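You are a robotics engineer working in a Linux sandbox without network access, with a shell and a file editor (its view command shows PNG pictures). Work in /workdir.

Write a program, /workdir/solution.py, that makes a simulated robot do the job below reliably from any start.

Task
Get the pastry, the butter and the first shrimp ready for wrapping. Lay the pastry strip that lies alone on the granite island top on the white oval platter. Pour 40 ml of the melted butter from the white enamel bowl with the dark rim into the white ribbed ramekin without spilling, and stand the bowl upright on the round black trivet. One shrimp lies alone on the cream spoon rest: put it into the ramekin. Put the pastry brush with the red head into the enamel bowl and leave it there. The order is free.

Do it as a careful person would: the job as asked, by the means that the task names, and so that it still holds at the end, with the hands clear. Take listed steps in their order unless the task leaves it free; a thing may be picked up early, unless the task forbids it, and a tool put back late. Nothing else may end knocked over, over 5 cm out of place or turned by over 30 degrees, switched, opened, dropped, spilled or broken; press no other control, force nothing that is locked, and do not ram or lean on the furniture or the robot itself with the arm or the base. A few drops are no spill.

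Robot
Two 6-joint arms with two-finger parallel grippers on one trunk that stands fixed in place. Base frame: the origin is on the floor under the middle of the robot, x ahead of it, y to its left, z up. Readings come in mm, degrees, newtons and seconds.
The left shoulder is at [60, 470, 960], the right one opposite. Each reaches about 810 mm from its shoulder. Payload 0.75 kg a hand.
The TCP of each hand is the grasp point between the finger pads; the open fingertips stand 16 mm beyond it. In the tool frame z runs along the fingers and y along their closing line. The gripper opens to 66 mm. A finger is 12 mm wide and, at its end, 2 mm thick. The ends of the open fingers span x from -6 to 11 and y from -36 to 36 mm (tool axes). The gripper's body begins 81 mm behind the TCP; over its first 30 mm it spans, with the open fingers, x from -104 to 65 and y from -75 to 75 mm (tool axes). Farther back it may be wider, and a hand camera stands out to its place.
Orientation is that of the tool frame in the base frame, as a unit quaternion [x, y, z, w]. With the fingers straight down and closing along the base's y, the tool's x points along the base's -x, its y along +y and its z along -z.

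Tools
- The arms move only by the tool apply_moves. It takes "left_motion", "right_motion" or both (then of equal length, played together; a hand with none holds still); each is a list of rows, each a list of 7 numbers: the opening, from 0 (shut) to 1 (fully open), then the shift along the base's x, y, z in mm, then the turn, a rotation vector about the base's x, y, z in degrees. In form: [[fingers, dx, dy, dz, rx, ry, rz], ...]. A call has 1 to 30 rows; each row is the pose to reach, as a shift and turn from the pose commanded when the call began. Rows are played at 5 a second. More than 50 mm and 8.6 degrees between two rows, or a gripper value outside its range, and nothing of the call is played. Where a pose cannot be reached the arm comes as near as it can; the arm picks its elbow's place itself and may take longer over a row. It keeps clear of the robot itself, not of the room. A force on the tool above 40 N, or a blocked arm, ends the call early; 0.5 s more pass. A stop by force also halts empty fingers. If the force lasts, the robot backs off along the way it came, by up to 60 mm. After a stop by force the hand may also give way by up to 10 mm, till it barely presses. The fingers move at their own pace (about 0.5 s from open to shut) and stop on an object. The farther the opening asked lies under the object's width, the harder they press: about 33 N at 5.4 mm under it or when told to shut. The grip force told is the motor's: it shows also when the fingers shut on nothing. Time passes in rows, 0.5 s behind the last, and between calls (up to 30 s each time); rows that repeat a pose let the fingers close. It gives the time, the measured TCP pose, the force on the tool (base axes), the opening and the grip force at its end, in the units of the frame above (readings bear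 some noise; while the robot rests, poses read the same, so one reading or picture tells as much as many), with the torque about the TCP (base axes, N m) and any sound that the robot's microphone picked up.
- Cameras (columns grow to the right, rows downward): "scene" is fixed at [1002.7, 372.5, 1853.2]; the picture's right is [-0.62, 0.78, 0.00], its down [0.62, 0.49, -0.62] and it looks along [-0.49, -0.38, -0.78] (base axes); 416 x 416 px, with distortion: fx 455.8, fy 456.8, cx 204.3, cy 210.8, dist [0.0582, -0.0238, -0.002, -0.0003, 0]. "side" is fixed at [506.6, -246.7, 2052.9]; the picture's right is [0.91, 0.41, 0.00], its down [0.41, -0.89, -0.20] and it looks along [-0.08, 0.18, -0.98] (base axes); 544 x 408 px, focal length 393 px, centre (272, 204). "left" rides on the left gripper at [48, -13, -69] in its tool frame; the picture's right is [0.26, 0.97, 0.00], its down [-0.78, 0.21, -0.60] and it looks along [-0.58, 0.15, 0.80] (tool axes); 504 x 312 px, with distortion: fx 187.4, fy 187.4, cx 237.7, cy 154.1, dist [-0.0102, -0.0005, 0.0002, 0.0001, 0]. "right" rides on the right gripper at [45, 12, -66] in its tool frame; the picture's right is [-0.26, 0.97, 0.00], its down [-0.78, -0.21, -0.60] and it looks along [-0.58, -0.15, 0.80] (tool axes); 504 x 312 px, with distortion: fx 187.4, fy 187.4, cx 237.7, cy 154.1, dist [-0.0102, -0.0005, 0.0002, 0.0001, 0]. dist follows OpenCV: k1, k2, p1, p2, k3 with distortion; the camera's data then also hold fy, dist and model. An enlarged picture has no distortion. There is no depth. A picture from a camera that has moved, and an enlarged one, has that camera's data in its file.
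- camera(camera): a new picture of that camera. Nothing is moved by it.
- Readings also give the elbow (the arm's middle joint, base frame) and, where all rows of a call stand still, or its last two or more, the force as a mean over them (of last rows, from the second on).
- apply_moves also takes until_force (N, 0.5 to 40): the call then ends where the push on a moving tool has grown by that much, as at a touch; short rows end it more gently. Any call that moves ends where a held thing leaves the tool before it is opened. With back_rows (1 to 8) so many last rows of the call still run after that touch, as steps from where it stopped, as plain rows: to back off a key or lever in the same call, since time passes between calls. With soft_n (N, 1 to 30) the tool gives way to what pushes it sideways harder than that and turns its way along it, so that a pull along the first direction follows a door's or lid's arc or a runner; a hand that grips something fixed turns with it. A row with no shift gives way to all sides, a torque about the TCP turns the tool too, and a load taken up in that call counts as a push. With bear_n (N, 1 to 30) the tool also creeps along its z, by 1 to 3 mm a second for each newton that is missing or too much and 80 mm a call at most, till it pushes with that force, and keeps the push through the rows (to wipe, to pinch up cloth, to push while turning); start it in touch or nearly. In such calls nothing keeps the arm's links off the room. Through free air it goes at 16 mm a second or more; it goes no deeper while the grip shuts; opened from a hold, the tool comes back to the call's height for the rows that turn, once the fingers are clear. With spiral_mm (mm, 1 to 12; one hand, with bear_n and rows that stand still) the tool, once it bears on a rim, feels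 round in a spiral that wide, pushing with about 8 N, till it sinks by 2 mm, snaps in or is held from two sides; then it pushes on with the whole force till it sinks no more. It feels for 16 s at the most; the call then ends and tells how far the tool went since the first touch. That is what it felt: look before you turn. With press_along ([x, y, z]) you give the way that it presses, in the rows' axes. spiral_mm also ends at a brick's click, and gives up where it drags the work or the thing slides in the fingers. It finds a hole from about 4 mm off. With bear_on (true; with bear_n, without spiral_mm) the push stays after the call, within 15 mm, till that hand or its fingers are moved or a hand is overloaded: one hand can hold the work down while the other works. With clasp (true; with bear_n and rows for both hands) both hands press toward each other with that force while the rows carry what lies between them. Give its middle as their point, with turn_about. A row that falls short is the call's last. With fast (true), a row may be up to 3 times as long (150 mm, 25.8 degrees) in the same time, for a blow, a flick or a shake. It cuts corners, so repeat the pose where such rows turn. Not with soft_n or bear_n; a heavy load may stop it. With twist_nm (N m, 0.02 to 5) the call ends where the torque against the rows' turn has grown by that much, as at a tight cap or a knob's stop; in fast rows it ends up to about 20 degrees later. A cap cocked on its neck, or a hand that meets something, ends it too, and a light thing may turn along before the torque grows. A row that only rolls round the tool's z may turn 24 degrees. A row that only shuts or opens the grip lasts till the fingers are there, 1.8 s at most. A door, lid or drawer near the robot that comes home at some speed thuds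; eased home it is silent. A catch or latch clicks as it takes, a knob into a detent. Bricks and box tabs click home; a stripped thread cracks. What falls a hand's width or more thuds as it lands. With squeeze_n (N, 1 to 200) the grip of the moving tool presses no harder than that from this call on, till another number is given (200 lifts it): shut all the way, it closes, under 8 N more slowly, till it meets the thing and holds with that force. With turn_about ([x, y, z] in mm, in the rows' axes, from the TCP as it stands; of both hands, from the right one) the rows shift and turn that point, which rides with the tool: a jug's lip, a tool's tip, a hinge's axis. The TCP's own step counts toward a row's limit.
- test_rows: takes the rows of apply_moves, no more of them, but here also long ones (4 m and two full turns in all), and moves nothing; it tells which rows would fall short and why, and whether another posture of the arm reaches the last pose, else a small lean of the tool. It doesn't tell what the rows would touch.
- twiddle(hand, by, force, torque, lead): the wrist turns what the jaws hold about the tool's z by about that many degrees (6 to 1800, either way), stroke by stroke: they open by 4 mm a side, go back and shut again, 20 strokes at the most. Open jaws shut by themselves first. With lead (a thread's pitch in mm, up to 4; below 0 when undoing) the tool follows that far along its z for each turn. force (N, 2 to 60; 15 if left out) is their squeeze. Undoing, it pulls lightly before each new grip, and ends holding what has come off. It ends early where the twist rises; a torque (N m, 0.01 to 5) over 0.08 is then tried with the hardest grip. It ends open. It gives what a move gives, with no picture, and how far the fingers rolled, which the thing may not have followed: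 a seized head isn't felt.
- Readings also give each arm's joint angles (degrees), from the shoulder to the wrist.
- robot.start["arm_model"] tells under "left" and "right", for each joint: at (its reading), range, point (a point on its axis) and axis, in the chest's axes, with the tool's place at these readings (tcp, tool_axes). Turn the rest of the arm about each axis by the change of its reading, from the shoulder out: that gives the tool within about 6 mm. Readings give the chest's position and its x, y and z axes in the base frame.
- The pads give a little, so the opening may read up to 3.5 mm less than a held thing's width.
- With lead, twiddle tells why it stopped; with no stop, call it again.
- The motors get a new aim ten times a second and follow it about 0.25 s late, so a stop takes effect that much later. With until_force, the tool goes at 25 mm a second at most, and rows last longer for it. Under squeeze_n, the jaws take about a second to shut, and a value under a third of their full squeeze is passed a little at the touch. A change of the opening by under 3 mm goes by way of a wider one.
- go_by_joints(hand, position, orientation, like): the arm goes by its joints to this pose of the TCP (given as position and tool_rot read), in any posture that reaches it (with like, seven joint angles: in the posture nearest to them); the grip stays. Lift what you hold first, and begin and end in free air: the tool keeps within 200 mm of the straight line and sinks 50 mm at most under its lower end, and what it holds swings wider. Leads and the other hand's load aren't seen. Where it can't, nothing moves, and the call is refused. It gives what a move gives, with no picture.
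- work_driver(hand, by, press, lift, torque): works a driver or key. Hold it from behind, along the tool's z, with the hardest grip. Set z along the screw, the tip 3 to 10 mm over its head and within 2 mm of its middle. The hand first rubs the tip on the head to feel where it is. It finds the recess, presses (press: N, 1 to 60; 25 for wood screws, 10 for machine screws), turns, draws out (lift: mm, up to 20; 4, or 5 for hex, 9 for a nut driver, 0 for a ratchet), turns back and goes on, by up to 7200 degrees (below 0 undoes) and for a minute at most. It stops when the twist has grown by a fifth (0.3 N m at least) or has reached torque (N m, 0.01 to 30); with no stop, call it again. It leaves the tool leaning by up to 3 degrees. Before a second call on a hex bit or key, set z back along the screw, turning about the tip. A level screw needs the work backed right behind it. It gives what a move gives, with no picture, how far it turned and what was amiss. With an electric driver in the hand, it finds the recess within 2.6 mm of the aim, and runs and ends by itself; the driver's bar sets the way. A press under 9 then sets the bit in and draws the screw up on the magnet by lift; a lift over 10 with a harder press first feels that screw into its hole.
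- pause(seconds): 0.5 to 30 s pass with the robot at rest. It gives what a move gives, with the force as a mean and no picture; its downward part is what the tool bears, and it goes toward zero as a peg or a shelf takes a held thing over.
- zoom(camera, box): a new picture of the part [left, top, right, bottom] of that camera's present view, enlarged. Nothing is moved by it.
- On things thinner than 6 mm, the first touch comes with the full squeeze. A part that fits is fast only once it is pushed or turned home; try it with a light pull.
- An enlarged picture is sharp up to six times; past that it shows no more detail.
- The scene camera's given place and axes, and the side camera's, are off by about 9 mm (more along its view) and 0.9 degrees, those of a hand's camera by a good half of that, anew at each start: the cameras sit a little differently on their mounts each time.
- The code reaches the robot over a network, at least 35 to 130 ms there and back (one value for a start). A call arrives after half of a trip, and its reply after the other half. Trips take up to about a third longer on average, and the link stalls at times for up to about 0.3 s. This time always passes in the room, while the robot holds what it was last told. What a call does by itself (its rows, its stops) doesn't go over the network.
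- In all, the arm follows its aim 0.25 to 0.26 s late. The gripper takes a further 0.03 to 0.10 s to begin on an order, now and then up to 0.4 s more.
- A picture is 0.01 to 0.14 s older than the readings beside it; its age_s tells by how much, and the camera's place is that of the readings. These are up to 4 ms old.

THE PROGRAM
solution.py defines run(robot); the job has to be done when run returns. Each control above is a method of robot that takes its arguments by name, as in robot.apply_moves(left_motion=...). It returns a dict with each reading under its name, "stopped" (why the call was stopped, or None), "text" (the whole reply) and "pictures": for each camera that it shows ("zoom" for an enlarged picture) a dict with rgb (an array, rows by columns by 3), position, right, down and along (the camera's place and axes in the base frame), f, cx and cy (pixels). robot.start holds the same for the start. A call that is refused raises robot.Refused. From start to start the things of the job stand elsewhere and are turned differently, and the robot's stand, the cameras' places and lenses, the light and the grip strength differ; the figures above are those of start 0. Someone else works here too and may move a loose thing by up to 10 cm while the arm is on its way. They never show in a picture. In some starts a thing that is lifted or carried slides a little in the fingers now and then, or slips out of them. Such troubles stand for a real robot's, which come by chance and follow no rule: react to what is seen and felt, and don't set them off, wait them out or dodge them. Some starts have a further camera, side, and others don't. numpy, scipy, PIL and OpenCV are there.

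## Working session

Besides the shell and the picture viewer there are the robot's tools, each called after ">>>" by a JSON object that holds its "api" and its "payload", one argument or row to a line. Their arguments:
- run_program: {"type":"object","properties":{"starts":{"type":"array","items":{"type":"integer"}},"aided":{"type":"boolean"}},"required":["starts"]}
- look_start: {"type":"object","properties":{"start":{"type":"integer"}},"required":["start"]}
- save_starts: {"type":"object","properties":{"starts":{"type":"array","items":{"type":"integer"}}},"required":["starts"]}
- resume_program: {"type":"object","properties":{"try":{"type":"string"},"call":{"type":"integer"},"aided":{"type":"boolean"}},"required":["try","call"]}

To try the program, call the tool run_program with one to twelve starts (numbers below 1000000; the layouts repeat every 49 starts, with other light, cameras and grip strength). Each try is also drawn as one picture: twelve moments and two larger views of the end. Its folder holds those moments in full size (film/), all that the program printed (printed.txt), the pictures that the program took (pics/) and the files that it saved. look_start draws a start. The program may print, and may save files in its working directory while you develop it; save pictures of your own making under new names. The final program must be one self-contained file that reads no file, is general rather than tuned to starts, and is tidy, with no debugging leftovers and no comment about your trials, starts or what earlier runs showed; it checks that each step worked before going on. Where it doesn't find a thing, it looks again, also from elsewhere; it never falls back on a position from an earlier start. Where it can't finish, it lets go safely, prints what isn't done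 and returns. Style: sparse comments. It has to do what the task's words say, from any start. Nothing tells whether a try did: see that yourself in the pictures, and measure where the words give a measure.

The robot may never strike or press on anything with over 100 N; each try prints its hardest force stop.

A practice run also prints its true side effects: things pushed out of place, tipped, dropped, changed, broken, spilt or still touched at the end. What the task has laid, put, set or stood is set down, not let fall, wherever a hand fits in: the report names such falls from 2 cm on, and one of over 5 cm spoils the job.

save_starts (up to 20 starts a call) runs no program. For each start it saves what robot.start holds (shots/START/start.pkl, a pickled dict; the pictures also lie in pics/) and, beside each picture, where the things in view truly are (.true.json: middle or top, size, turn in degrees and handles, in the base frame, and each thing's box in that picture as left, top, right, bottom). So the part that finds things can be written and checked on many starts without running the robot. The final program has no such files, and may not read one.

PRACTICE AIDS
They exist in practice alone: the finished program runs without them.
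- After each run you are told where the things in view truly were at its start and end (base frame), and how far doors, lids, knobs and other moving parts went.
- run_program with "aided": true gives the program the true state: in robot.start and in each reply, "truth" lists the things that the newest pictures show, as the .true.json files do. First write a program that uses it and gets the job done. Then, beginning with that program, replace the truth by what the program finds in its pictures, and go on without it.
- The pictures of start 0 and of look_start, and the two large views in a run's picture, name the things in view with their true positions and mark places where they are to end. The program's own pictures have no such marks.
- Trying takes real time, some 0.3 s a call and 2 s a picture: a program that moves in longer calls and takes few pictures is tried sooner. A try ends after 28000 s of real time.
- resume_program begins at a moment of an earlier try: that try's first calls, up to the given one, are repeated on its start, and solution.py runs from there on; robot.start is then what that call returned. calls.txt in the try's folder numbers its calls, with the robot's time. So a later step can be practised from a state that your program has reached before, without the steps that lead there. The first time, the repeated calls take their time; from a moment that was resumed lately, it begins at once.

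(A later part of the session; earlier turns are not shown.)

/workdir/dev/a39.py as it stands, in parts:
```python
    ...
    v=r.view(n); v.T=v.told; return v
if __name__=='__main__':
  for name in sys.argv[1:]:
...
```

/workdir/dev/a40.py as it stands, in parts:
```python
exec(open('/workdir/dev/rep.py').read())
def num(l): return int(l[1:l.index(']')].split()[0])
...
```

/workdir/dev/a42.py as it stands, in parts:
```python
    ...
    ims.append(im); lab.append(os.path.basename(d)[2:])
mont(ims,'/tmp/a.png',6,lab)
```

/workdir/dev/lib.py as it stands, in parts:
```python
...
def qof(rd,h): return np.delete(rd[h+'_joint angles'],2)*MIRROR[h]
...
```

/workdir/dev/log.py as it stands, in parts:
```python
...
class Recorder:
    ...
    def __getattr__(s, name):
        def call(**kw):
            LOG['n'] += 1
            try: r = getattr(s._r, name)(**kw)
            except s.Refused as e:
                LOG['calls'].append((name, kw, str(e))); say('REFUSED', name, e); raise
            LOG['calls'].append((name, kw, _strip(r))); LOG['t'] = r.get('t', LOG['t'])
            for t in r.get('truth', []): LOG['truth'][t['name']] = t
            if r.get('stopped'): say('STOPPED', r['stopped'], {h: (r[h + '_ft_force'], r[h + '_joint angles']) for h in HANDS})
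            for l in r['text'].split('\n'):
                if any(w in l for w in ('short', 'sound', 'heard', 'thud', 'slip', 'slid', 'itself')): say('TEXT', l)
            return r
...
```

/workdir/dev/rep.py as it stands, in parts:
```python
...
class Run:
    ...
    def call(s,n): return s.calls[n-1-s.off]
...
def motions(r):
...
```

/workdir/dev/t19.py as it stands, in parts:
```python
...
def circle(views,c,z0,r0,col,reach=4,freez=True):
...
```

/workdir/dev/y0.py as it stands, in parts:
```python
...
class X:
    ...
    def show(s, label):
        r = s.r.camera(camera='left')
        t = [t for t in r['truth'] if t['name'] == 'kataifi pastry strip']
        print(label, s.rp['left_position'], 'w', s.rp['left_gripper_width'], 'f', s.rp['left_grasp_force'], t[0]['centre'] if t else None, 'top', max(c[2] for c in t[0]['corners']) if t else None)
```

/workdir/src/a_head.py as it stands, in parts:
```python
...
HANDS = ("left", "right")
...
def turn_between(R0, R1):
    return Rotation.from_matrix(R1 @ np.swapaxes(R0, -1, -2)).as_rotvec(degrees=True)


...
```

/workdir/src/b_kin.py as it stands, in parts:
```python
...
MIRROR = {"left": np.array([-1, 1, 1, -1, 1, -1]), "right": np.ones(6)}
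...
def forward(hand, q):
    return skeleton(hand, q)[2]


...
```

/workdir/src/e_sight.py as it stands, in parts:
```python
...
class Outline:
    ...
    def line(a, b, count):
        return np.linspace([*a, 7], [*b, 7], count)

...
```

```bash
cd /workdir; for r in 017_start0 017_start20 019_start1015 035_start1025 019_start1013; do echo == $r; grep -E "> take\((shrimp|ramekin)|> move_ramekin|> put\(left|> put\(right|lower\(|FAILED" runs/$r/dev.txt | awk '{n=substr($0,2,3)+0} n>=200' | sed -e 's/ | <.*//' -e 's/ e\[.*//' -e 's/-> [0-9.]* <.*> w[0-9.]*//' | cut -c1-120; done
```

```text
== 017_start0
[262 296.3]    > put(right Plan(-0.0 right <[ 409.4 -142.4  991.7] x-20 z138/10>
[286 324.4]      lower(right 983.68)  q[ 54.   6. 105. -39.  43. -87.]
[324 355.8]    > take(shrimp Plan(-17.3 left <[680.4  59.3 944.9] x-86 z128/-32>
[349 387.2]      lower(left 944.86)  q[ -34.   60.   29.    3.   39. -143.]
[350 389.8]    > put(left Plan(-6.2 left <[604.2   1.7 974.4] x-137 z130/-43>
[355 396.9]      FAILED in approach stopped in row 8 (left hand): the force on the tool passed its limit at 40 N (the re
[371 407.5]    > put(left Plan(-6.2 left <[604.2   1.7 974.4] x-137 z130/-43>
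[398 439.5]      lower(left 962.44)  q[-40.  50.  43.  -3.  37. -80.]
[451 493.4]      lower(right 925.00)  q[ 9. 38. 60. -3. 65. 20.]
[456 497.1]    > put(right Plan(0.0 right <[ 456.6   12.5 1042. ] x-116 z127/80>
[480 528.5]      lower(right 1041.96)  q[ 40.  28.  68.  46.  45. -49.]
== 017_start20
[264 329.3]    > put(right Plan(-0.0 right <[ 415.8 -170.6  994.1] x-24 z138/8>
[288 357.4]      lower(right 986.12)  q[ 51.   4. 108. -41.  43. -90.]
[324 380.5]    > move_ramekin([503.   23.6 914. ])
[324 380.5]      > take(ramekin Plan(-6.1 left <[564.1 -24.7 964.4] x120 z132/-60>
[349 413.6]        lower(left 964.36)  q[-41.  50.  43. -20.  43.  30.]
[360 431.2]      lower(left 955.62)  q[-46.  29.  81. -25.  25.  34.]
[378 455.0]    > take(shrimp Plan(-12.3 left <[667.8  22.2 941.7] x173 z119/-17>
[404 489.9]      lower(left 941.69)  q[-42.  62.  31.  41.  37. -51.]
[405 492.3]    > put(left Plan(-2.6 left <[507.2   8.4 974.1] x-131 z149/-44>
[435 529.8]      lower(left 962.12)  q[-46.  42.  51.   3.  59. -96.]
[453 542.7]  > move_ramekin([599.6  -2.3 914. ])
[453 542.7]    > take(ramekin Plan(-6.1 left <[529.3  50.9 964.4] x150 z132/-30>
[477 567.2]      lower(left 964.36)  q[-45.  30.  79.  27.  28. -33.]
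[486 582.0]    lower(left 956.48)  q[-40.  48.  45.  13.  41. -17.]
[533 648.1]      lower(right 923.00)  q[ 22.  12. 100.   2.  68.   1.]
[539 651.9]    > put(right Plan(0.0 right <[ 438.4  -10.3 1039.8] x81 z143/62>
[564 683.6]      lower(right 1039.75)  q[ 47.  25.  67.  12.  52. 143.]
== 019_start1015
[256 319.9]    > put(right Plan(-0.1 right <[ 399.6 -188.4  995.1] x-33 z140/-5>
[281 347.1]      lower(right 987.07)  q[ 55.   5. 106. -44.  55. -78.]
[314 373.8]    > move_ramekin([ 600.6 -177.3  914. ])
[314 373.8]      > take(ramekin Plan(-3.8 right <[623.3 -87.7 964.1] x-150 z140/30>
[337 412.0]        lower(right 964.11)  q[36. 44. 48. -6. 48.  6.]
[350 431.3]      lower(right 959.12)  q[ 24.  29.  75.   6.  37. -12.]
[370 450.4]    > take(shrimp Plan(-5.9 right <[676.6 -35.1 942.4] x-117 z123/37>
[382 470.8]      FAILED in approach stopped in row 3 (right hand): the force on the tool passed its limit at 40 N (the r
[386 474.9]    FAILED in recover stopped in row 3 (right hand): the force on the tool passed its limit at 40 N (the read
[428 511.6]    > take(shrimp Plan(-6.0 right <[675.7 -34.3 942. ] x-119 z123/35>
[454 559.8]      lower(right 941.97)  q[ 36.  59.  34.  -2.  30. -14.]
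[455 562.8]    > put(right Plan(-2.5 right <[ 612.6 -174.2  969. ] x-56 z145/61>
[462 584.2]      FAILED in approach stopped in row 12 (right hand): the force on the tool passed its limit at 40 N (the 
[476 589.5]    > put(right Plan(-2.5 right <[ 612.6 -174.2  969. ] x-56 z145/61>
[505 633.9]      lower(right 956.96)  q[  22.   40.   54.   24.   60. -107.]
[520 645.9]  > move_ramekin([600.6 -52.3 914. ])
[520 645.9]    > take(ramekin Plan(-4.0 right <[ 627.1 -212.5  964.1] x-150 z140/30>
[544 674.4]      lower(right 964.11)  q[ 24.  31.  72.   7.  37. -13.]
[563 704.6]    lower(right 958.72)  q[36. 45. 47. -5. 46.  7.]
[604 757.5]      lower(right 923.00)  q[16. 23. 83. -1. 75. 14.]
[609 761.2]    > put(right Plan(0.0 right <[ 459.   -32.9 1040.9] x70 z144/62>
[635 792.5]      lower(right 1040.90)  q[ 45.  24.  67.  11.  55. 150.]
== 035_start1025
[232 297.3]    > put(right Plan(-0.1 right <[ 417.9 -159.1  998.9] x-26 z138/5>
[259 327.3]      lower(right 990.95)  q[ 53.   8. 103. -44.  47. -81.]
[286 351.6]    > move_ramekin([ 600.9 -174.6  914. ])
[286 351.6]      > take(ramekin Plan(-4.7 right <[629.3 -80.6 964.1] x-140 z140/40>
[313 404.2]        lower(right 964.11)  q[34. 47. 43.  4. 50. -6.]
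[329 427.0]      lower(right 961.98)  q[ 22.  32.  70.  17.  40. -26.]
[346 446.5]    > take(shrimp Plan(-6.9 right <[681.7 -31.  943. ] x-111 z120/41>
[371 480.4]      lower(right 942.95)  q[ 34.  61.  31.  13.  29. -28.]
[372 482.8]    > put(right Plan(-3.0 right <[ 617.9 -174.3  966.3] x-104 z153/19>
[398 518.0]      lower(right 954.32)  q[ 30.  43.  48.  -7.  64. -39.]
[413 531.7]  > move_ramekin([600.9 -49.6 914. ])
[413 531.7]    > take(ramekin Plan(-5.5 right <[ 636.8 -202.8  964.1] x-140 z140/40>
[437 562.5]      lower(right 964.11)  q[ 21.  34.  67.  17.  42. -26.]
[455 592.0]    lower(right 957.16)  q[33. 47. 44.  4. 49. -6.]
[496 646.6]      lower(right 925.34)  q[  5.  40.  57. -23.  65.  56.]
[499 650.3]    > put(right Plan(0.0 right <[ 460.6    2.  1046.5] x-113 z124/86>
[521 684.7]      lower(right 1046.48)  q[ 39.  28.  69.  50.  51. -56.]
== 019_start1013
[251 285.3]    > put(right Plan(-0.0 right <[ 433.5 -185.7  997. ] x-11 z138/21>
[278 313.8]      lower(right 988.98)  q[  43.    2.  110.  -28.   31. -113.]
[313 333.7]    > move_ramekin([ 629.3 -171.2  914. ])
[313 333.7]      > take(ramekin Plan(-4.1 right <[625.4 -81.4 964.1] x-140 z140/40>
[341 378.6]        lower(right 964.11)  q[ 33.  48.  43.   7.  49. -10.]
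[353 397.7]      lower(right 956.24)  q[ 20.  39.  57.  19.  46. -29.]
[373 415.4]    > take(shrimp Plan(-5.8 right <[676.4 -32.  943.1] x-120 z122/36>
[401 454.9]      lower(right 943.11)  q[ 35.  58.  35.   2.  28. -15.]
[402 457.3]    > put(right Plan(-3.6 right <[ 643.4 -168.6  968.1] x-86 z145/31>
[428 487.1]      lower(right 956.09)  q[ 26.  43.  50.   5.  53. -65.]
[446 500.4]  > move_ramekin([596.9 -50.4 914. ])
[446 500.4]    > take(ramekin Plan(-4.3 right <[ 663.3 -196.   964.1] x-140 z140/40>
[470 529.8]      lower(right 964.11)  q[ 20.  41.  55.  18.  47. -28.]
[488 560.0]    lower(right 957.48)  q[ 33.  46.  46.   7.  48. -10.]
[521 603.9]      FAILED in approach the brush has moved
[577 671.7]      lower(right 923.00)  q[  2.  23.  83.   1.  74. -24.]
[582 675.6]    > put(right Plan(0.0 right <[ 468.4  -28.3 1042.4] x69 z143/59>
[605 705.1]      lower(right 1042.36)  q[ 44.  25.  65.  12.  54. 153.]
```

```bash
cd /workdir; cat > dev/b2.py <<'EOF'
exec(open('/workdir/dev/rep.py').read())
def jac(h,q):
    T=forward(h,q); J=np.zeros((6,6))
    for i in range(6):
        d=np.zeros(6); d[i]=0.01; T1=forward(h,q+d)
        J[:3,i]=(T1[:3,3]-T[:3,3])/1000/np.radians(0.01); J[3:,i]=turn_between(T[:3,:3],T1[:3,:3])/0.01
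    return J
def tau(h,rp): return jac(h,qof(rp,h)).T@np.r_[rp[h+'_ft_force'],rp[h+'_moment']]
def data(name):
    r=Run(name); out=[]
    for m in motions(r):
        if m['rp']['stopped']: continue
        h=m['hand']; out.append((h,m['n'],m['q'],m['aims'][-1]-m['q'],tau(h,m['rp']),m['rp'][h+'_gripper_width'],m['q']-m['q0']))
    return out
if __name__=='__main__':
    import matplotlib; matplotlib.use('Agg'); import matplotlib.pyplot as plt
    fig,ax=plt.subplots(len(sys.argv)-1,4,figsize=(16,3.6*(len(sys.argv)-1)))
    for k,name in enumerate(sys.argv[1:]):
        D=data(name)
        for j,(h,i) in enumerate(itertools.product(HANDS,(1,2))):
            d=[x for x in D if x[0]==h]; ax[k,j].scatter([x[3][i] for x in d],[x[4][i] for x in d],c=[x[2][2] for x in d],cmap='jet',vmin=28,vmax=90,s=14); ax[k,j].grid(); ax[k,j].set_title(f'{name} {h} j{i}')
    plt.tight_layout(); plt.savefig('/tmp/a.png',dpi=80)
EOF
python3 dev/b2.py 035_start980 035_start1025 019_start1015 2>&1 | tail -3
```

```text
    import matplotlib; matplotlib.use('Agg'); import matplotlib.pyplot as plt
    ^^^^^^^^^^^^^^^^^
ModuleNotFoundError: No module named 'matplotlib'
```

```bash
cd /workdir; python3 - <<'EOF'
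s=open('dev/b2.py').read()
s=s[:s.index("if __name__")]+'''
def scatter(x,y,c,title,xr=(-6,3),yr=(-9,6),W=350,H=300):
    im=np.full((H,W,3),255,np.uint8); X=lambda v:int((v-xr[0])/(xr[1]-xr[0])*W); Y=lambda v:int(H-(v-yr[0])/(yr[1]-yr[0])*H)
    for t in range(int(xr[0]),int(xr[1])+1): cv2.line(im,(X(t),0),(X(t),H),(0,0,0) if t==0 else (220,220,220))
    for t in range(int(yr[0]),int(yr[1])+1): cv2.line(im,(0,Y(t)),(W,Y(t)),(0,0,0) if t==0 else (220,220,220))
    for a,b,k in zip(x,y,c): cv2.circle(im,(X(a),Y(b)),2,k,-1)
    cv2.putText(im,title,(2,14),0,0.45,(0,0,0)); return im
if __name__=='__main__':
    rows=[]
    for name in sys.argv[1:]:
        D=data(name); row=[]
        for h,i in itertools.product(HANDS,(1,2)):
            d=[x for x in D if x[0]==h]
            row.append(scatter([x[3][i] for x in d],[x[4][i] for x in d],[(0,0,255) if x[2][2]<40 else (0,160,255) if x[2][2]<50 else (200,0,0) for x in d],f'{name} {h} j{i}'))
        rows.append(np.hstack(row))
    cv2.imwrite('/tmp/a.png',np.vstack(rows))
'''
open('dev/b2.py','w').write(s)
EOF
python3 dev/b2.py 035_start980 035_start1025 019_start1015 2>&1 | tail -3
```

```text
(no output)
```

View /tmp/a.png

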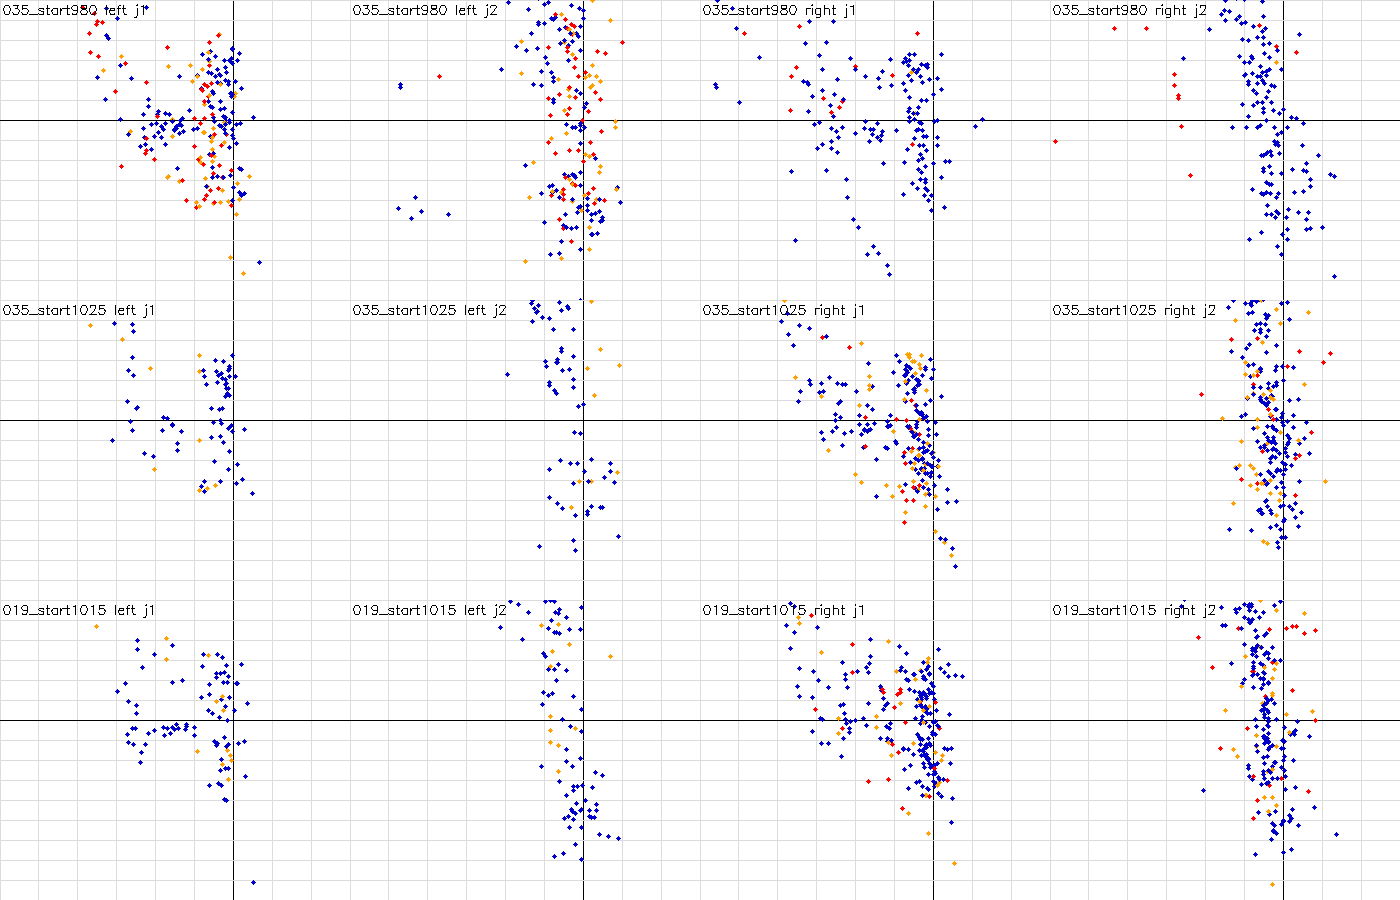

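```bash
cd /workdir; cat > dev/b3.py <<'EOF'
__name__='x'
exec(open('/workdir/dev/b2.py').read())
np.set_printoptions(precision=2)
r=Run(sys.argv[1]); hand=sys.argv[2]; a,b=map(int,sys.argv[3:5])
for m in motions(r):
    if m['hand']==hand and a<=m['n']<=b:
        rp=m['rp']; J=jac(hand,m['q']); F=np.array(rp[hand+'_ft_force']); M=np.array(rp[hand+'_moment'])
        print(m['n'],'q',m['q'][:3],'dq',np.round(m['q']-m['q0'],1),'e',np.round(m['aims'][-1]-m['q'],1)[:3],'F',F,'M',M,'tau',J.T@np.r_[F,M],'S' if rp['stopped'] else '')
EOF
python3 dev/b3.py 035_start980 right 1 202 | cut -c1-250
```

```text
9 q [ 1.8  0.8 78.6] dq [ 21.8  14.2 -11.   -0.2   1.    0.1] e [ 0.2  0.2 -1.6] F [-14.8  -1.4 -11.2] M [-0.04 -0.17  0.01] tau [-0.32  1.53  5.25 -0.23  2.77 -0.01] 
12 q [-0.8  4.2 85.3] dq [ -2.6   3.4   6.7  23.6 -18.4  -1.8] e [-0.2 -0.2 -0.3] F [ 3.1 -0.1  7.4] M [-0.12  0.31  0.09] tau [-0.18 -2.35 -2.66  0.45 -0.47  0.02] 
15 q [19.8 17.1 61.2] dq [ 20.6  12.9 -24.1 -23.3   3.6 111.4] e [ 0.2 -0.1 -1.2] F [-14.5  -6.4  -8.5] M [0.05 0.02 0.07] tau [-0.46  2.01  5.03 -0.16  3.5  -0.05] 
18 q [21.  25.5 56.4] dq [  1.2   8.4  -4.8  -0.2 -31.9  40.3] e [ 0.  -0.5 -0.4] F [-21.6  -9.6  -8.9] M [-0.1   0.38  0.03] tau [-0.72  2.53  6.69 -0.15  5.04  0.01] 
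21 q [16.2 19.5 65.9] dq [ -4.8  -6.    9.5 -25.7  26.1 -89.7] e [-0.2 -2.5  0.1] F [23.   7.1  6. ] M [ 0.21 -0.22  0.13] tau [ 2.38 -0.58 -5.97 -0.12 -5.25  0.03] 
24 q [23.9 -3.  89.3] dq [   7.7  -22.5   23.4   25.4    9.4 -129.9] e [ 0.1 -2.   0.7] F [15.4  6.5  6.6] M [ 0.09 -0.35 -0.05] tau [-0.14 -0.66 -5.43 -0.13 -3.77  0.05] 
27 q [35.6 19.8 55.7] dq [ 11.7  22.8 -33.6   0.2   5.5  49.2] e [ 0.4  0.2 -1.7] F [-18.5 -13.5 -13.9] M [ 0.08 -0.2   0.03] tau [-0.07  3.25  7.06 -0.08  4.74 -0.04] 
30 q [-19.6 -13.7  89.6] dq [-55.2 -33.5  33.9  -0.1   4.7  20.2] e [-0.4 -1.3  0.4] F [12.4 -3.5  9.5] M [-0.04 -0.1   0.03] tau [ 0.28 -0.57 -4.62  0.17 -2.8  -0.03] 
59 q [48.6 14.6 55.1] dq [ 68.3  29.  -35.   12.8 -27.8  90.5] e [ 0.  -0.3 -0.8] F [5.  3.7 8.8] M [-0.37  0.13  0.06] tau [-0.9  -2.98 -3.48 -0.1  -1.67 -0.06] 
60 q [48.5 14.6 55.2] dq [-0.1  0.   0.1 -0.7  0.2  0.2] e [-0.2 -0.2 -0.9] F [-2.7 -3.1 -0.8] M [ 0.33 -0.13 -0.04] tau [ 0.11 -0.83  0.2   0.12  0.41  0.04] 
154 q [47.  23.  56.9] dq [ -0.6   9.6   2.7 -10.9  16.6 -14. ] e [ 0.1 -0.3 -0.4] F [1.2 1.7 5. ] M [ 0.28 -0.21 -0.03] tau [ 0.1  -2.64 -2.3   0.11 -0.94  0.03] 
155 q [47.1 23.2 56. ] dq [ 0.1  0.2 -0.9 -0.2  0.9 -0.2] e [ 0.2 -0.5 -0.4] F [-15.9 -18.1 -12.5] M [ 0.31 -0.17 -0.04] tau [-0.28  3.26  7.17 -0.09  4.84  0.05] 
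159 q [36.  31.9 49.7] dq [-11.1   8.7  -6.3  13.1 -27.5  61.6] e [-0.1 -0.6 -0.2] F [-20.  -15.1  -7.6] M [-0.28  0.27  0.08] tau [ 0.9   2.36  6.36 -0.3   5.34 -0.02] 
160 q [35.9 33.8 49.7] dq [-0.1  1.9  0.   0.3 -1.4 -0.1] e [-0.1 -0.5 -0.2] F [-12.6  -8.   -3.2] M [ 0.23 -0.23 -0.1 ] tau [1.13 0.32 2.85 0.13 2.49 0.04] 
164 q [17.4 25.3 57.8] dq [-18.5  -8.5   8.1   0.4   5.5  -2.7] e [-0.1 -2.6 -0.2] F [24.8  8.4  6.5] M [ 0.17 -0.28 -0.12] tau [-1.02 -1.08 -6.33  0.33 -5.51  0.06] 
165 q [17.4 26.2 58.6] dq [ 0.   0.9  0.8 -0.1  0.3  0. ] e [-0.1  0.1 -1. ] F [-2.6 -0.8  1.2] M [ 0.19 -0.26 -0.06] tau [ 0.08 -1.27 -0.38  0.17  0.06  0.03] 
168 q [17.4 26.2 58.7] dq [0.  0.  0.1 0.  0.  0. ] e [-0.1  0.1 -1.1] F [-6.5 -2.2 -0.2] M [ 0.07 -0.29 -0.11] tau [ 0.13 -0.86  0.77 -0.04  0.92  0.01] 
171 q [19.7 19.3 70.8] dq [   2.3   -7.    12.1  -22.5  -23.3 -195.9] e [ 0.1 -2.6  0.1] F [23.1  7.8  5.1] M [ 0.04  0.21 -0.01] tau [ 0.17  0.16 -5.46 -0.05 -3.94  0.07] 
172 q [20.5 19.6 75.8] dq [  0.8   0.3   5.   -8.1  -8.7 -72.5] e [ 0.1 -0.2 -0.3] F [5.3 0.8 7.2] M [-0.07  0.37 -0.13] tau [-0.64 -3.43 -3.68 -0.29 -1.29  0.07] 
176 q [20.7 26.  75.9] dq [ 0.2  6.4  0.1 -0.4  0.8 -0.1] e [-0.1 -0.3 -0.8] F [-16.5  -6.1  -3.2] M [ 0.05 -0.32  0.08] tau [-0.42  0.99  4.68  0.15  2.68 -0.05] 
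177 q [20.7 25.8 75.3] dq [ 0.  -0.2 -0.6  0.2 -0.4  0. ] e [-0.4 -2.6 -0.3] F [-1.7 -1.1 -8.7] M [ 0.08 -0.33  0.13] tau [-0.2   4.93  3.81  0.17  1.08 -0.07] 
178 q [20.2 25.7 75.5] dq [-0.5 -0.1  0.2  0.7 -0.5 -0.6] e [-0.  -2.5 -0.1] F [10.3  4.3 -2.9] M [ 0.07 -0.28  0.08] tau [ 0.71  2.   -1.26  0.03 -1.54 -0.03] 
179 q [20.4 25.9 75.6] dq [ 0.2  0.2  0.1 -0.4  0.4  0.4] e [ 0.2 -0.3 -0.1] F [-2.1 -1.4  2.1] M [ 0.07 -0.33  0.1 ] tau [-0.33 -1.73 -0.74 -0.18 -0.23 -0.05] 
183 q [20.4 26.  75.9] dq [ 0.   0.1  0.3 -0.1 -0.2  0.1] e [ 0.2 -0.  -0.4] F [4.7 1.  7.1] M [-0.12  0.39 -0.05] tau [-0.33 -3.77 -3.62 -0.29 -1.18 -0.01] 
184 q [20.5 26.7 76. ] dq [0.1 0.7 0.1 0.  0.1 0.1] e [ 0.1 -0.3 -0.5] F [-9.4 -4.1  0.1] M [ 0.12 -0.13  0.04] tau [-0.62 -0.53  1.96  0.06  1.36  0.04] 
185 q [20.5 27.1 76. ] dq [0.  0.4 0.  0.  0.  0.1] e [ 0.1 -0.3 -0.5] F [-7.  -2.8  1.8] M [-0.01  0.04  0.05] tau [-0.29 -1.26  0.89 -0.03  0.93 -0.04] 
186 q [20.6 27.4 75.9] dq [ 0.1  0.3 -0.1  0.   0.   0.2] e [ 0.  -0.3 -0.4] F [-7.  -2.9  0.9] M [ 0.16 -0.05  0.03] tau [-0.36 -0.83  1.15  0.12  0.92  0.08] 
187 q [20.6 27.6 75.9] dq [0.  0.2 0.  0.  0.  0. ] e [ 0.  -0.3 -0.4] F [-4.8 -1.9  3.5] M [-0.09  0.35 -0.05] tau [-0.27 -1.9  -0.   -0.03  0.7   0.01] 
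188 q [20.7 27.9 75.9] dq [ 0.1  0.3  0.  -0.6  0.1  0.2] e [-0.1 -0.4 -0.4] F [-10.4  -4.6   0. ] M [ 0.2  -0.22  0.1 ] tau [-0.66 -0.48  2.21  0.1   1.44  0.04] 
189 q [20.7 28.  75.9] dq [0.  0.1 0.  0.  0.  0.1] e [-0.1 -0.3 -0.4] F [-0.3  0.2  4.6] M [-0.04  0.21 -0.06] tau [ 0.11 -2.62 -1.68 -0.06 -0.33  0.03] 
190 q [20.7 28.3 75.9] dq [0.  0.3 0.  0.1 0.  0. ] e [-0.1 -0.4 -0.4] F [-11.4  -4.4   0.2] M [ 0.06 -0.22  0.07] tau [-0.38 -0.52  2.41  0.04  1.6  -0.03] 
191 q [20.7 28.3 75.9] dq [0.  0.  0.  0.1 0.1 0.1] e [-0.1 -1.4 -0.4] F [10.4  3.7  2.5] M [-0.11  0.35 -0.09] tau [ 0.14 -1.02 -3.14 -0.15 -1.6   0.02] 
192 q [20.8 28.2 75.9] dq [ 0.1 -0.1  0.   0.3 -0.2  0.2] e [-0.2 -1.3 -0.4] F [13.6  5.6  4.7] M [ 0.19  0.61 -0.11] tau [ 0.61 -2.17 -4.73  0.2  -2.33  0.26] 
193 q [20.6 23.3 75.8] dq [-0.2 -4.9 -0.1  0.2  0.3 -1.6] e [ 0.  -3.3 -0.3] F [17.5  7.1 -3.6] M [-0.21  0.28 -0.03] tau [ 0.86  3.8  -1.58 -0.02 -1.86 -0.1 ] 
200 q [37.7 37.7 36.1] dq [ 17.1  14.6 -39.8 -18.6  22.    0.3] e [ 0.  -0.4 -1.9] F [-23.5 -19.  -14.9] M [-0.11 -0.21  0.16] tau [-3.16  4.3   6.94  0.31  5.98 -0.19] 
201 q [37.7 48.6 34.8] dq [ 0.  10.9 -1.3 -4.1 -7.   7.1] e [ 0.  -1.  -0.6] F [-20.1 -16.   -5.5] M [-0.24  0.41 -0.23] tau [-2.97  2.23  4.73  0.23  4.86 -0.06] 
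```

```bash
cd /workdir; cat > dev/b4.py <<'EOF'
exec(open('/workdir/dev/rep.py').read())
np.set_printoptions(precision=1)
r=Run(sys.argv[1]); h=sys.argv[2]; M={(m['n'],m['hand']):m for m in motions(r)}
for rng in sys.argv[3:]:
    a,b=map(int,rng.split(':'))
    for n in range(a,b+1):
        c,kw,rp=r.call(n)
        if isinstance(rp,str): print(n,c,'REFUSED',rp[:150]); continue
        if c=='go_by_joints' and kw['hand']==h: print(n,'jump',np.delete(kw['like'],2)*MIRROR[h],'-> q',qof(rp,h),(rp['stopped'] or '')[:30],rp['t'])
        if (n,h) in M: m=M[n,h]; print(n,'rows',len(m['aims']),m['aims'][-1],'-> q',m['q'],(rp['stopped'] or '')[:30],rp['t'], [l[:150] for l in rp['text'].split('\n') if 'back' in l or 'short' in l or 'gave' in l])
EOF
python3 dev/b4.py 035_start980 left 426:432 594:602 655:680; echo; python3 dev/b4.py 035_start980 right 352:364 426:432; grep -c "held thing" runs/0{17,19,35}*/dev.txt | grep -v ":0"
```

```text
431 rows 4 [-78.7  -1.4  77.2  31.6  57.7 139.4] -> q [-78.7  -0.3  77.3  31.3  57.8 139.5]  553.9 []
594 rows 7 [ -34.5   55.1   32.7    6.    36.2 -148. ] -> q [ -34.4   55.2   32.7    5.7   37.2 -147.7] stopped in row 5 (left hand):  774.3 []
595 jump [ -34.4   51.9   32.3    5.8   36.6 -148.1] -> q [ -34.3   55.2   32.2    5.5   37.4 -147.7]  775.1
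597 rows 8 [ -34.4   44.8   31.6    5.8   36.6 -148.1] -> q [ -34.3   53.1   32.5    5.7   36.2 -147.8] stopped in row 3 (left hand):  777.0 []
598 jump [ -34.3   49.9   32.1    5.8   35.6 -148.2] -> q [ -34.3   53.2   32.7    5.5   35.9 -147.8]  777.9
600 rows 7 [ -34.3   44.9   32.     5.8   35.6 -148.2] -> q [ -34.3   48.8   31.     5.6   36.6 -148. ]  780.8 []
602 rows 30 [  2.8   2.7  70.9   1.9  79.8 -47.4] -> q [  2.6   5.   70.7   1.9  79.4 -47.9]  788.9 []
655 rows 3 [ -35.    54.9   33.2    6.5   36.6 -149. ] -> q [ -34.9   57.1   33.7    6.6   36.4 -148.9]  851.0 []
656 rows 3 [ -35.    54.9   33.2    6.5   36.6 -149. ] -> q [ -34.9   57.1   33.7    6.5   36.3 -148.9]  852.5 []
657 rows 11 [ -35.    43.6   33.5    6.5   36.6 -149. ] -> q [ -34.9   55.3   34.2    6.6   36.5 -149.1] stopped in row 3 (left hand):  853.8 []
658 jump [ -35.2   51.6   34.     6.7   36.3 -149.4] -> q [ -35.    55.    34.4    6.7   36.4 -149.5]  854.7
660 rows 9 [ -35.2   43.1   34.1    6.7   36.3 -149.4] -> q [ -35.    51.9   35.4    6.7   36.1 -149.5] stopped in row 3 (left hand):  856.7 []
661 jump [ -35.3   48.2   35.2    6.8   35.9 -149.8] -> q [ -35.1   51.9   35.1    6.8   36.6 -149.8]  857.5
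663 rows 8 [ -35.3   42.8   28.8    6.2   38.6 -149.1] -> q [ -35.2   46.2   32.5    6.9   37.2 -150.1]  860.8 []
665 rows 30 [ 12.2  -2.1  66.1  -2.2 100.1 -25.9] -> q [ 10.8  -2.1  72.4  -0.7  94.2 -27.1]  868.9 []
666 rows 6 [ 21.8 -12.5  77.2  -1.9 111.6   0.8] -> q [ 20.9 -13.   84.1  -1.1 105.3   0.3]  870.7 []
667 jump [ 20.6 -14.9  84.9  -1.  105.1  -0. ] -> q [ 20.9 -13.4  84.8  -1.1 105.2   0.3]  871.5
668 rows 4 [ 20.6 -14.9  84.9  -1.  105.1  -0. ] -> q [ 20.7 -13.5  85.   -0.9 105.2   0.2]  873.0 []
670 rows 4 [ 19.7 -16.8  89.8   0.2  99.8  -0.3] -> q [ 19.7 -15.4  89.5   0.2 100.4  -0.3]  875.9 []
671 jump [ 20. -15.  90.  -0. 100.  -0.] -> q [ 19.7 -15.1  90.    0.3 100.2  -0.3]  876.7
674 rows 4 [ 20. -15.  90.   0. 100.  -0.] -> q [ 19.8 -15.   90.2   0.3 100.1  -0.3]  884.2 []
676 rows 5 [ 20.2 -15.   90.8   0.1  99.5   0. ] -> q [ 20.  -14.9  91.1   0.3  99.5  -0.1]  887.3 []
677 jump [ 20. -15.  90.  -0. 100.  -0.] -> q [ 20.  -14.8  90.7   0.2 100.1  -0.1]  888.1

352 rows 30 [  47.6   14.1   72.3  -30.7   56.  -111.3] -> q [  42.1   36.4   36.6  -30.4   71.3 -134.2] stopped in row 4 (right hand): 457.8 []
354 jump [  42.    33.3   38.3  -31.1   70.3 -134.4] -> q [  42.1   36.9   37.7  -30.6   71.1 -135.2]  459.6
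356 rows 4 [  42.    33.3   38.3  -31.1   70.3 -134.4] -> q [  42.1   36.8   38.2  -30.6   71.  -135.6]  463.0 []
361 rows 4 [  42.    33.3   38.3  -31.1   70.3 -134.4] -> q [  42.1   37.    37.9  -30.6   71.1 -135.7]  474.6 []
429 rows 28 [-19.8 -19.4  90.5  -1.1 102.    2. ] -> q [-18.8 -20.5  97.3  -0.4  95.4   1.2]  551.5 []
430 jump [-18.6 -24.8  94.8  -1.8  95.5   2.5] -> q [-18.7 -23.5  95.8  -1.6  95.6   2.2]  552.4
432 rows 4 [-18.6 -24.8  94.8  -1.8  95.5   2.5] -> q [-18.6 -23.7  95.6  -1.7  95.5   2.5]  555.3 []
runs/017_start10/dev.txt:1
runs/017_start15/dev.txt:1
runs/017_start18/dev.txt:4
runs/017_start38/dev.txt:2
runs/017_start4/dev.txt:1
runs/019_start1002/dev.txt:1
runs/019_start1007/dev.txt:1
runs/019_start1016/dev.txt:1
runs/035_start1019/dev.txt:1
runs/035_start1021/dev.txt:2
runs/035_start1026/dev.txt:1
runs/035_start1027/dev.txt:1
runs/035_start980/dev.txt:4
```

```bash
cd /workdir; python3 - <<'EOF'
exec(open('/workdir/dev/rep.py').read())
r=Run('035_start980')
for n in (662,659,355,353,209,594,657,673,672):
    c,kw,rp=r.call(n); print(n,c,{k:(v if k in('hand','like','seconds') else '') for k,v in kw.items()}); print('   ',rp['text'][:420].replace('\n',' | '))
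EOF
sed -n '/^\[65[5-9]/,/^\[68/p' runs/035_start980/dev.txt | cut -c1-100 | head -30
```

```text
662 go_by_joints {'hand': 'right', 'position': '', 'orientation': '', 'like': [33.94651112377631, 24.695438200605835, 0.0, 56.420378468014526, 21.68385350107464, 43.8496610315593, 128.05497896402267]}
    t: 858.5 | left_position: [672.3, 56.7, 1012.3] | left_tool_rot: [0.725, -0.493, 0.479, -0.035] | left_ft_force: [-25.2, 18.1, -7.6] | left_moment: [-0.26, -0.2, -0.04] | left_gripper_width: 30.0 | left_grasp_force: 0.0 | left_joint angles: [35.2, 51.3, 0.0, 35.2, -7.1, 36.3, 150.1] | left_elbow: [282.1, 313.9, 1100.9] | right_position: [565.9, -66.1, 1105.8] | right_tool_rot: [0.696, 0.555, 0.442, -0.111] | right_ft_force: [-9.0, -4.8, -
659 go_by_joints {'hand': 'right', 'position': '', 'orientation': '', 'like': [33.94651112377631, 25.083447508532227, 0.0, 56.820378468014525, 22.083853501074643, 43.5496610315593, 128.15497896402266]}
    t: 855.5 | left_position: [675.7, 56.2, 970.6] | left_tool_rot: [0.734, -0.502, 0.456, -0.034] | left_ft_force: [3.1, -2.1, -7.3] | left_moment: [-0.05, -0.25, -0.04] | left_gripper_width: 30.0 | left_grasp_force: 0.1 | left_joint angles: [35.0, 55.0, 0.0, 34.3, -6.7, 36.5, 149.5] | left_elbow: [289.1, 309.9, 1082.9] | right_position: [566.3, -65.2, 1104.3] | right_tool_rot: [0.697, 0.553, 0.443, -0.112] | right_ft_force: [-2.1, -1.0, -9.
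355 apply_moves {'left_motion': '', 'squeeze_n': ''}
    t: 461.5 | left_position: [244.1, 7.6, 1205.9] | left_tool_rot: [0.829, -0.333, 0.413, 0.178] | left_ft_force: [1.2, 2.8, -2.3] | left_mean force: [0.75, 2.78, -3.23] | left_moment: [-0.26, -0.01, -0.16] | left_gripper_width: 66.0 | left_grasp_force: 0.2 | left_joint angles: [78.5, 0.6, 0.0, 76.8, -31.4, 58.3, -139.4] | left_elbow: [72.0, 408.0, 1259.1] | right_position: [586.0, -124.9, 1101.8] | right_tool_rot: [0.922, -0.01, 0.386, -0.0
353 go_by_joints {'hand': 'left', 'position': '', 'orientation': '', 'like': [78.516893395048, -1.3534657406596187, 0.0, 76.0230218797997, -31.310325477875182, 57.72943192287259, -139.46896158550547]}
    t: 458.7 | left_position: [244.0, 7.1, 1205.4] | left_tool_rot: [0.828, -0.333, 0.414, 0.179] | left_ft_force: [-1.5, 0.8, -8.7] | left_moment: [0.22, -0.07, 0.12] | left_gripper_width: 66.0 | left_grasp_force: 0.0 | left_joint angles: [78.5, 0.7, 0.0, 76.9, -31.4, 58.1, -139.4] | left_elbow: [72.9, 408.0, 1258.9] | right_position: [586.5, -123.7, 1111.9] | right_tool_rot: [0.919, -0.025, 0.392, -0.014] | right_ft_force: [-22.1, -20.1, -1
209 go_by_joints {'hand': 'right', 'position': '', 'orientation': '', 'like': [37.68670124550656, 44.587516433506174, 0.0, 35.25096885581975, -38.62421629135291, 50.40241104707696, -127.52657836683213]}
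    t: 293.4 | left_position: [499.9, 91.9, 1057.5] | left_tool_rot: [0.883, 0.042, 0.299, 0.36] | left_ft_force: [0.3, -0.3, 1.2] | left_moment: [0.11, 0.04, -0.06] | left_gripper_width: 66.0 | left_grasp_force: 0.1 | left_joint angles: [37.9, 12.8, 0.0, 90.6, 21.3, 22.5, -152.3] | left_elbow: [157.9, 393.2, 1238.9] | right_position: [672.2, -116.2, 1038.3] | right_tool_rot: [0.876, -0.014, 0.48, -0.035] | right_ft_force: [5.1, 3.3, 2.3] | rig
594 apply_moves {'left_motion': '', 'squeeze_n': ''}
    t: 774.3 | left_position: [680.5, 60.4, 978.6] | left_tool_rot: [0.729, -0.505, 0.46, -0.036] | left_ft_force: [-11.8, 9.4, -2.9] | left_moment: [-0.25, -0.22, -0.07] | left_gripper_width: 29.7 | left_grasp_force: 0.0 | left_joint angles: [34.4, 55.2, 0.0, 32.7, -5.7, 37.2, 147.7] | left_elbow: [291.1, 312.0, 1081.9] | right_position: [570.5, -66.1, 1097.5] | right_tool_rot: [0.704, 0.545, 0.441, -0.117] | right_ft_force: [-8.1, -6.0, -4.
657 apply_moves {'left_motion': '', 'squeeze_n': ''}
    t: 853.8 | left_position: [676.3, 56.5, 967.0] | left_tool_rot: [0.734, -0.505, 0.454, -0.036] | left_ft_force: [-30.3, 21.6, -3.8] | left_moment: [-0.11, -0.3, 0.02] | left_gripper_width: 30.0 | left_grasp_force: 0.0 | left_joint angles: [34.9, 55.3, 0.0, 34.2, -6.6, 36.5, 149.1] | left_elbow: [290.0, 309.0, 1082.0] | right_position: [566.7, -65.0, 1098.7] | right_tool_rot: [0.7, 0.552, 0.439, -0.115] | right_ft_force: [-9.1, -6.0, -5.9]
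673 go_by_joints {'hand': 'right', 'position': '', 'orientation': '', 'like': [-20.953488876223684, -15.27211544170687, 0.0, 84.32037846801452, 0.7838535010746432, 104.64966103155929, -1.1450210359773332]}
    t: 882.8 | left_position: [329.4, 567.7, 1142.7] | left_tool_rot: [-0.175, 0.984, 0.009, 0.04] | left_ft_force: [-1.8, -1.7, 2.8] | left_moment: [-0.06, 0.24, 0.06] | left_gripper_width: 30.0 | left_grasp_force: 0.2 | left_joint angles: [-19.7, -15.0, 0.0, 90.2, -0.3, 100.1, 0.3] | left_elbow: [41.0, 463.0, 1264.9] | right_position: [325.9, -569.4, 1161.8] | right_tool_rot: [0.173, 0.984, -0.001, 0.034] | right_ft_force: [-0.4, -0.6, -9.0
672 apply_moves {'right_motion': '', 'squeeze_n': ''}
    t: 882.0 | left_position: [329.4, 567.7, 1142.8] | left_tool_rot: [-0.175, 0.984, 0.009, 0.041] | left_ft_force: [-1.0, -1.4, 3.1] | left_mean force: [-1.21, -1.42, 3.5] | left_moment: [-0.05, 0.25, 0.04] | left_gripper_width: 30.0 | left_grasp_force: 0.1 | left_joint angles: [-19.7, -15.0, 0.0, 90.2, -0.3, 100.1, 0.3] | left_elbow: [41.0, 463.0, 1264.9] | right_position: [327.3, -568.8, 1159.5] | right_tool_rot: [0.172, 0.985, 0.003, 0.0
[655 851.0]      set_fingers(left 0 5) -> None <[677.6  59.  947.4] x-84 z128/-30> w0.0 q[ -35.   57
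[655 851.0]      FAILED in take the fingers missed the shrimp
[655 851.0]  > recover()
[656 852.5]    set_fingers(left 30) -> None <[677.6  59.  947.3] x-84 z128/-30> w30.0 q[ -35.   57. 
[657 853.8]    STOPPED stopped in row 3 (left hand): the force on the tool passed its limit at 40 N 
[659 855.5]    FAILED in recover stopped in row 3 (left hand): the force on the tool passed its limi
[659 855.5]  > recover()
[660 856.7]    STOPPED stopped in row 3 (left hand): the force on the tool passed its limit at 40 N 
[662 858.5]    STOPPED stopped (left hand): the force on the tool passed its limit at 40 N (the read
[662 858.5]    FAILED in recover stopped in row 3 (left hand): the force on the tool passed its limi
[662 858.5]  > recover()
[667 871.5]    FAILED in recover the arm has not followed its aim
[667 871.5]  > recover()
[673 882.8]    FAILED in recover the arm has not followed its aim
[673 882.8]  > recover()
[687 890.4]    stays(bowl views:sc,sc,sc,sc,sc,sc,le,ri) -> True (0.90, 1.00) shift 0.0 
```

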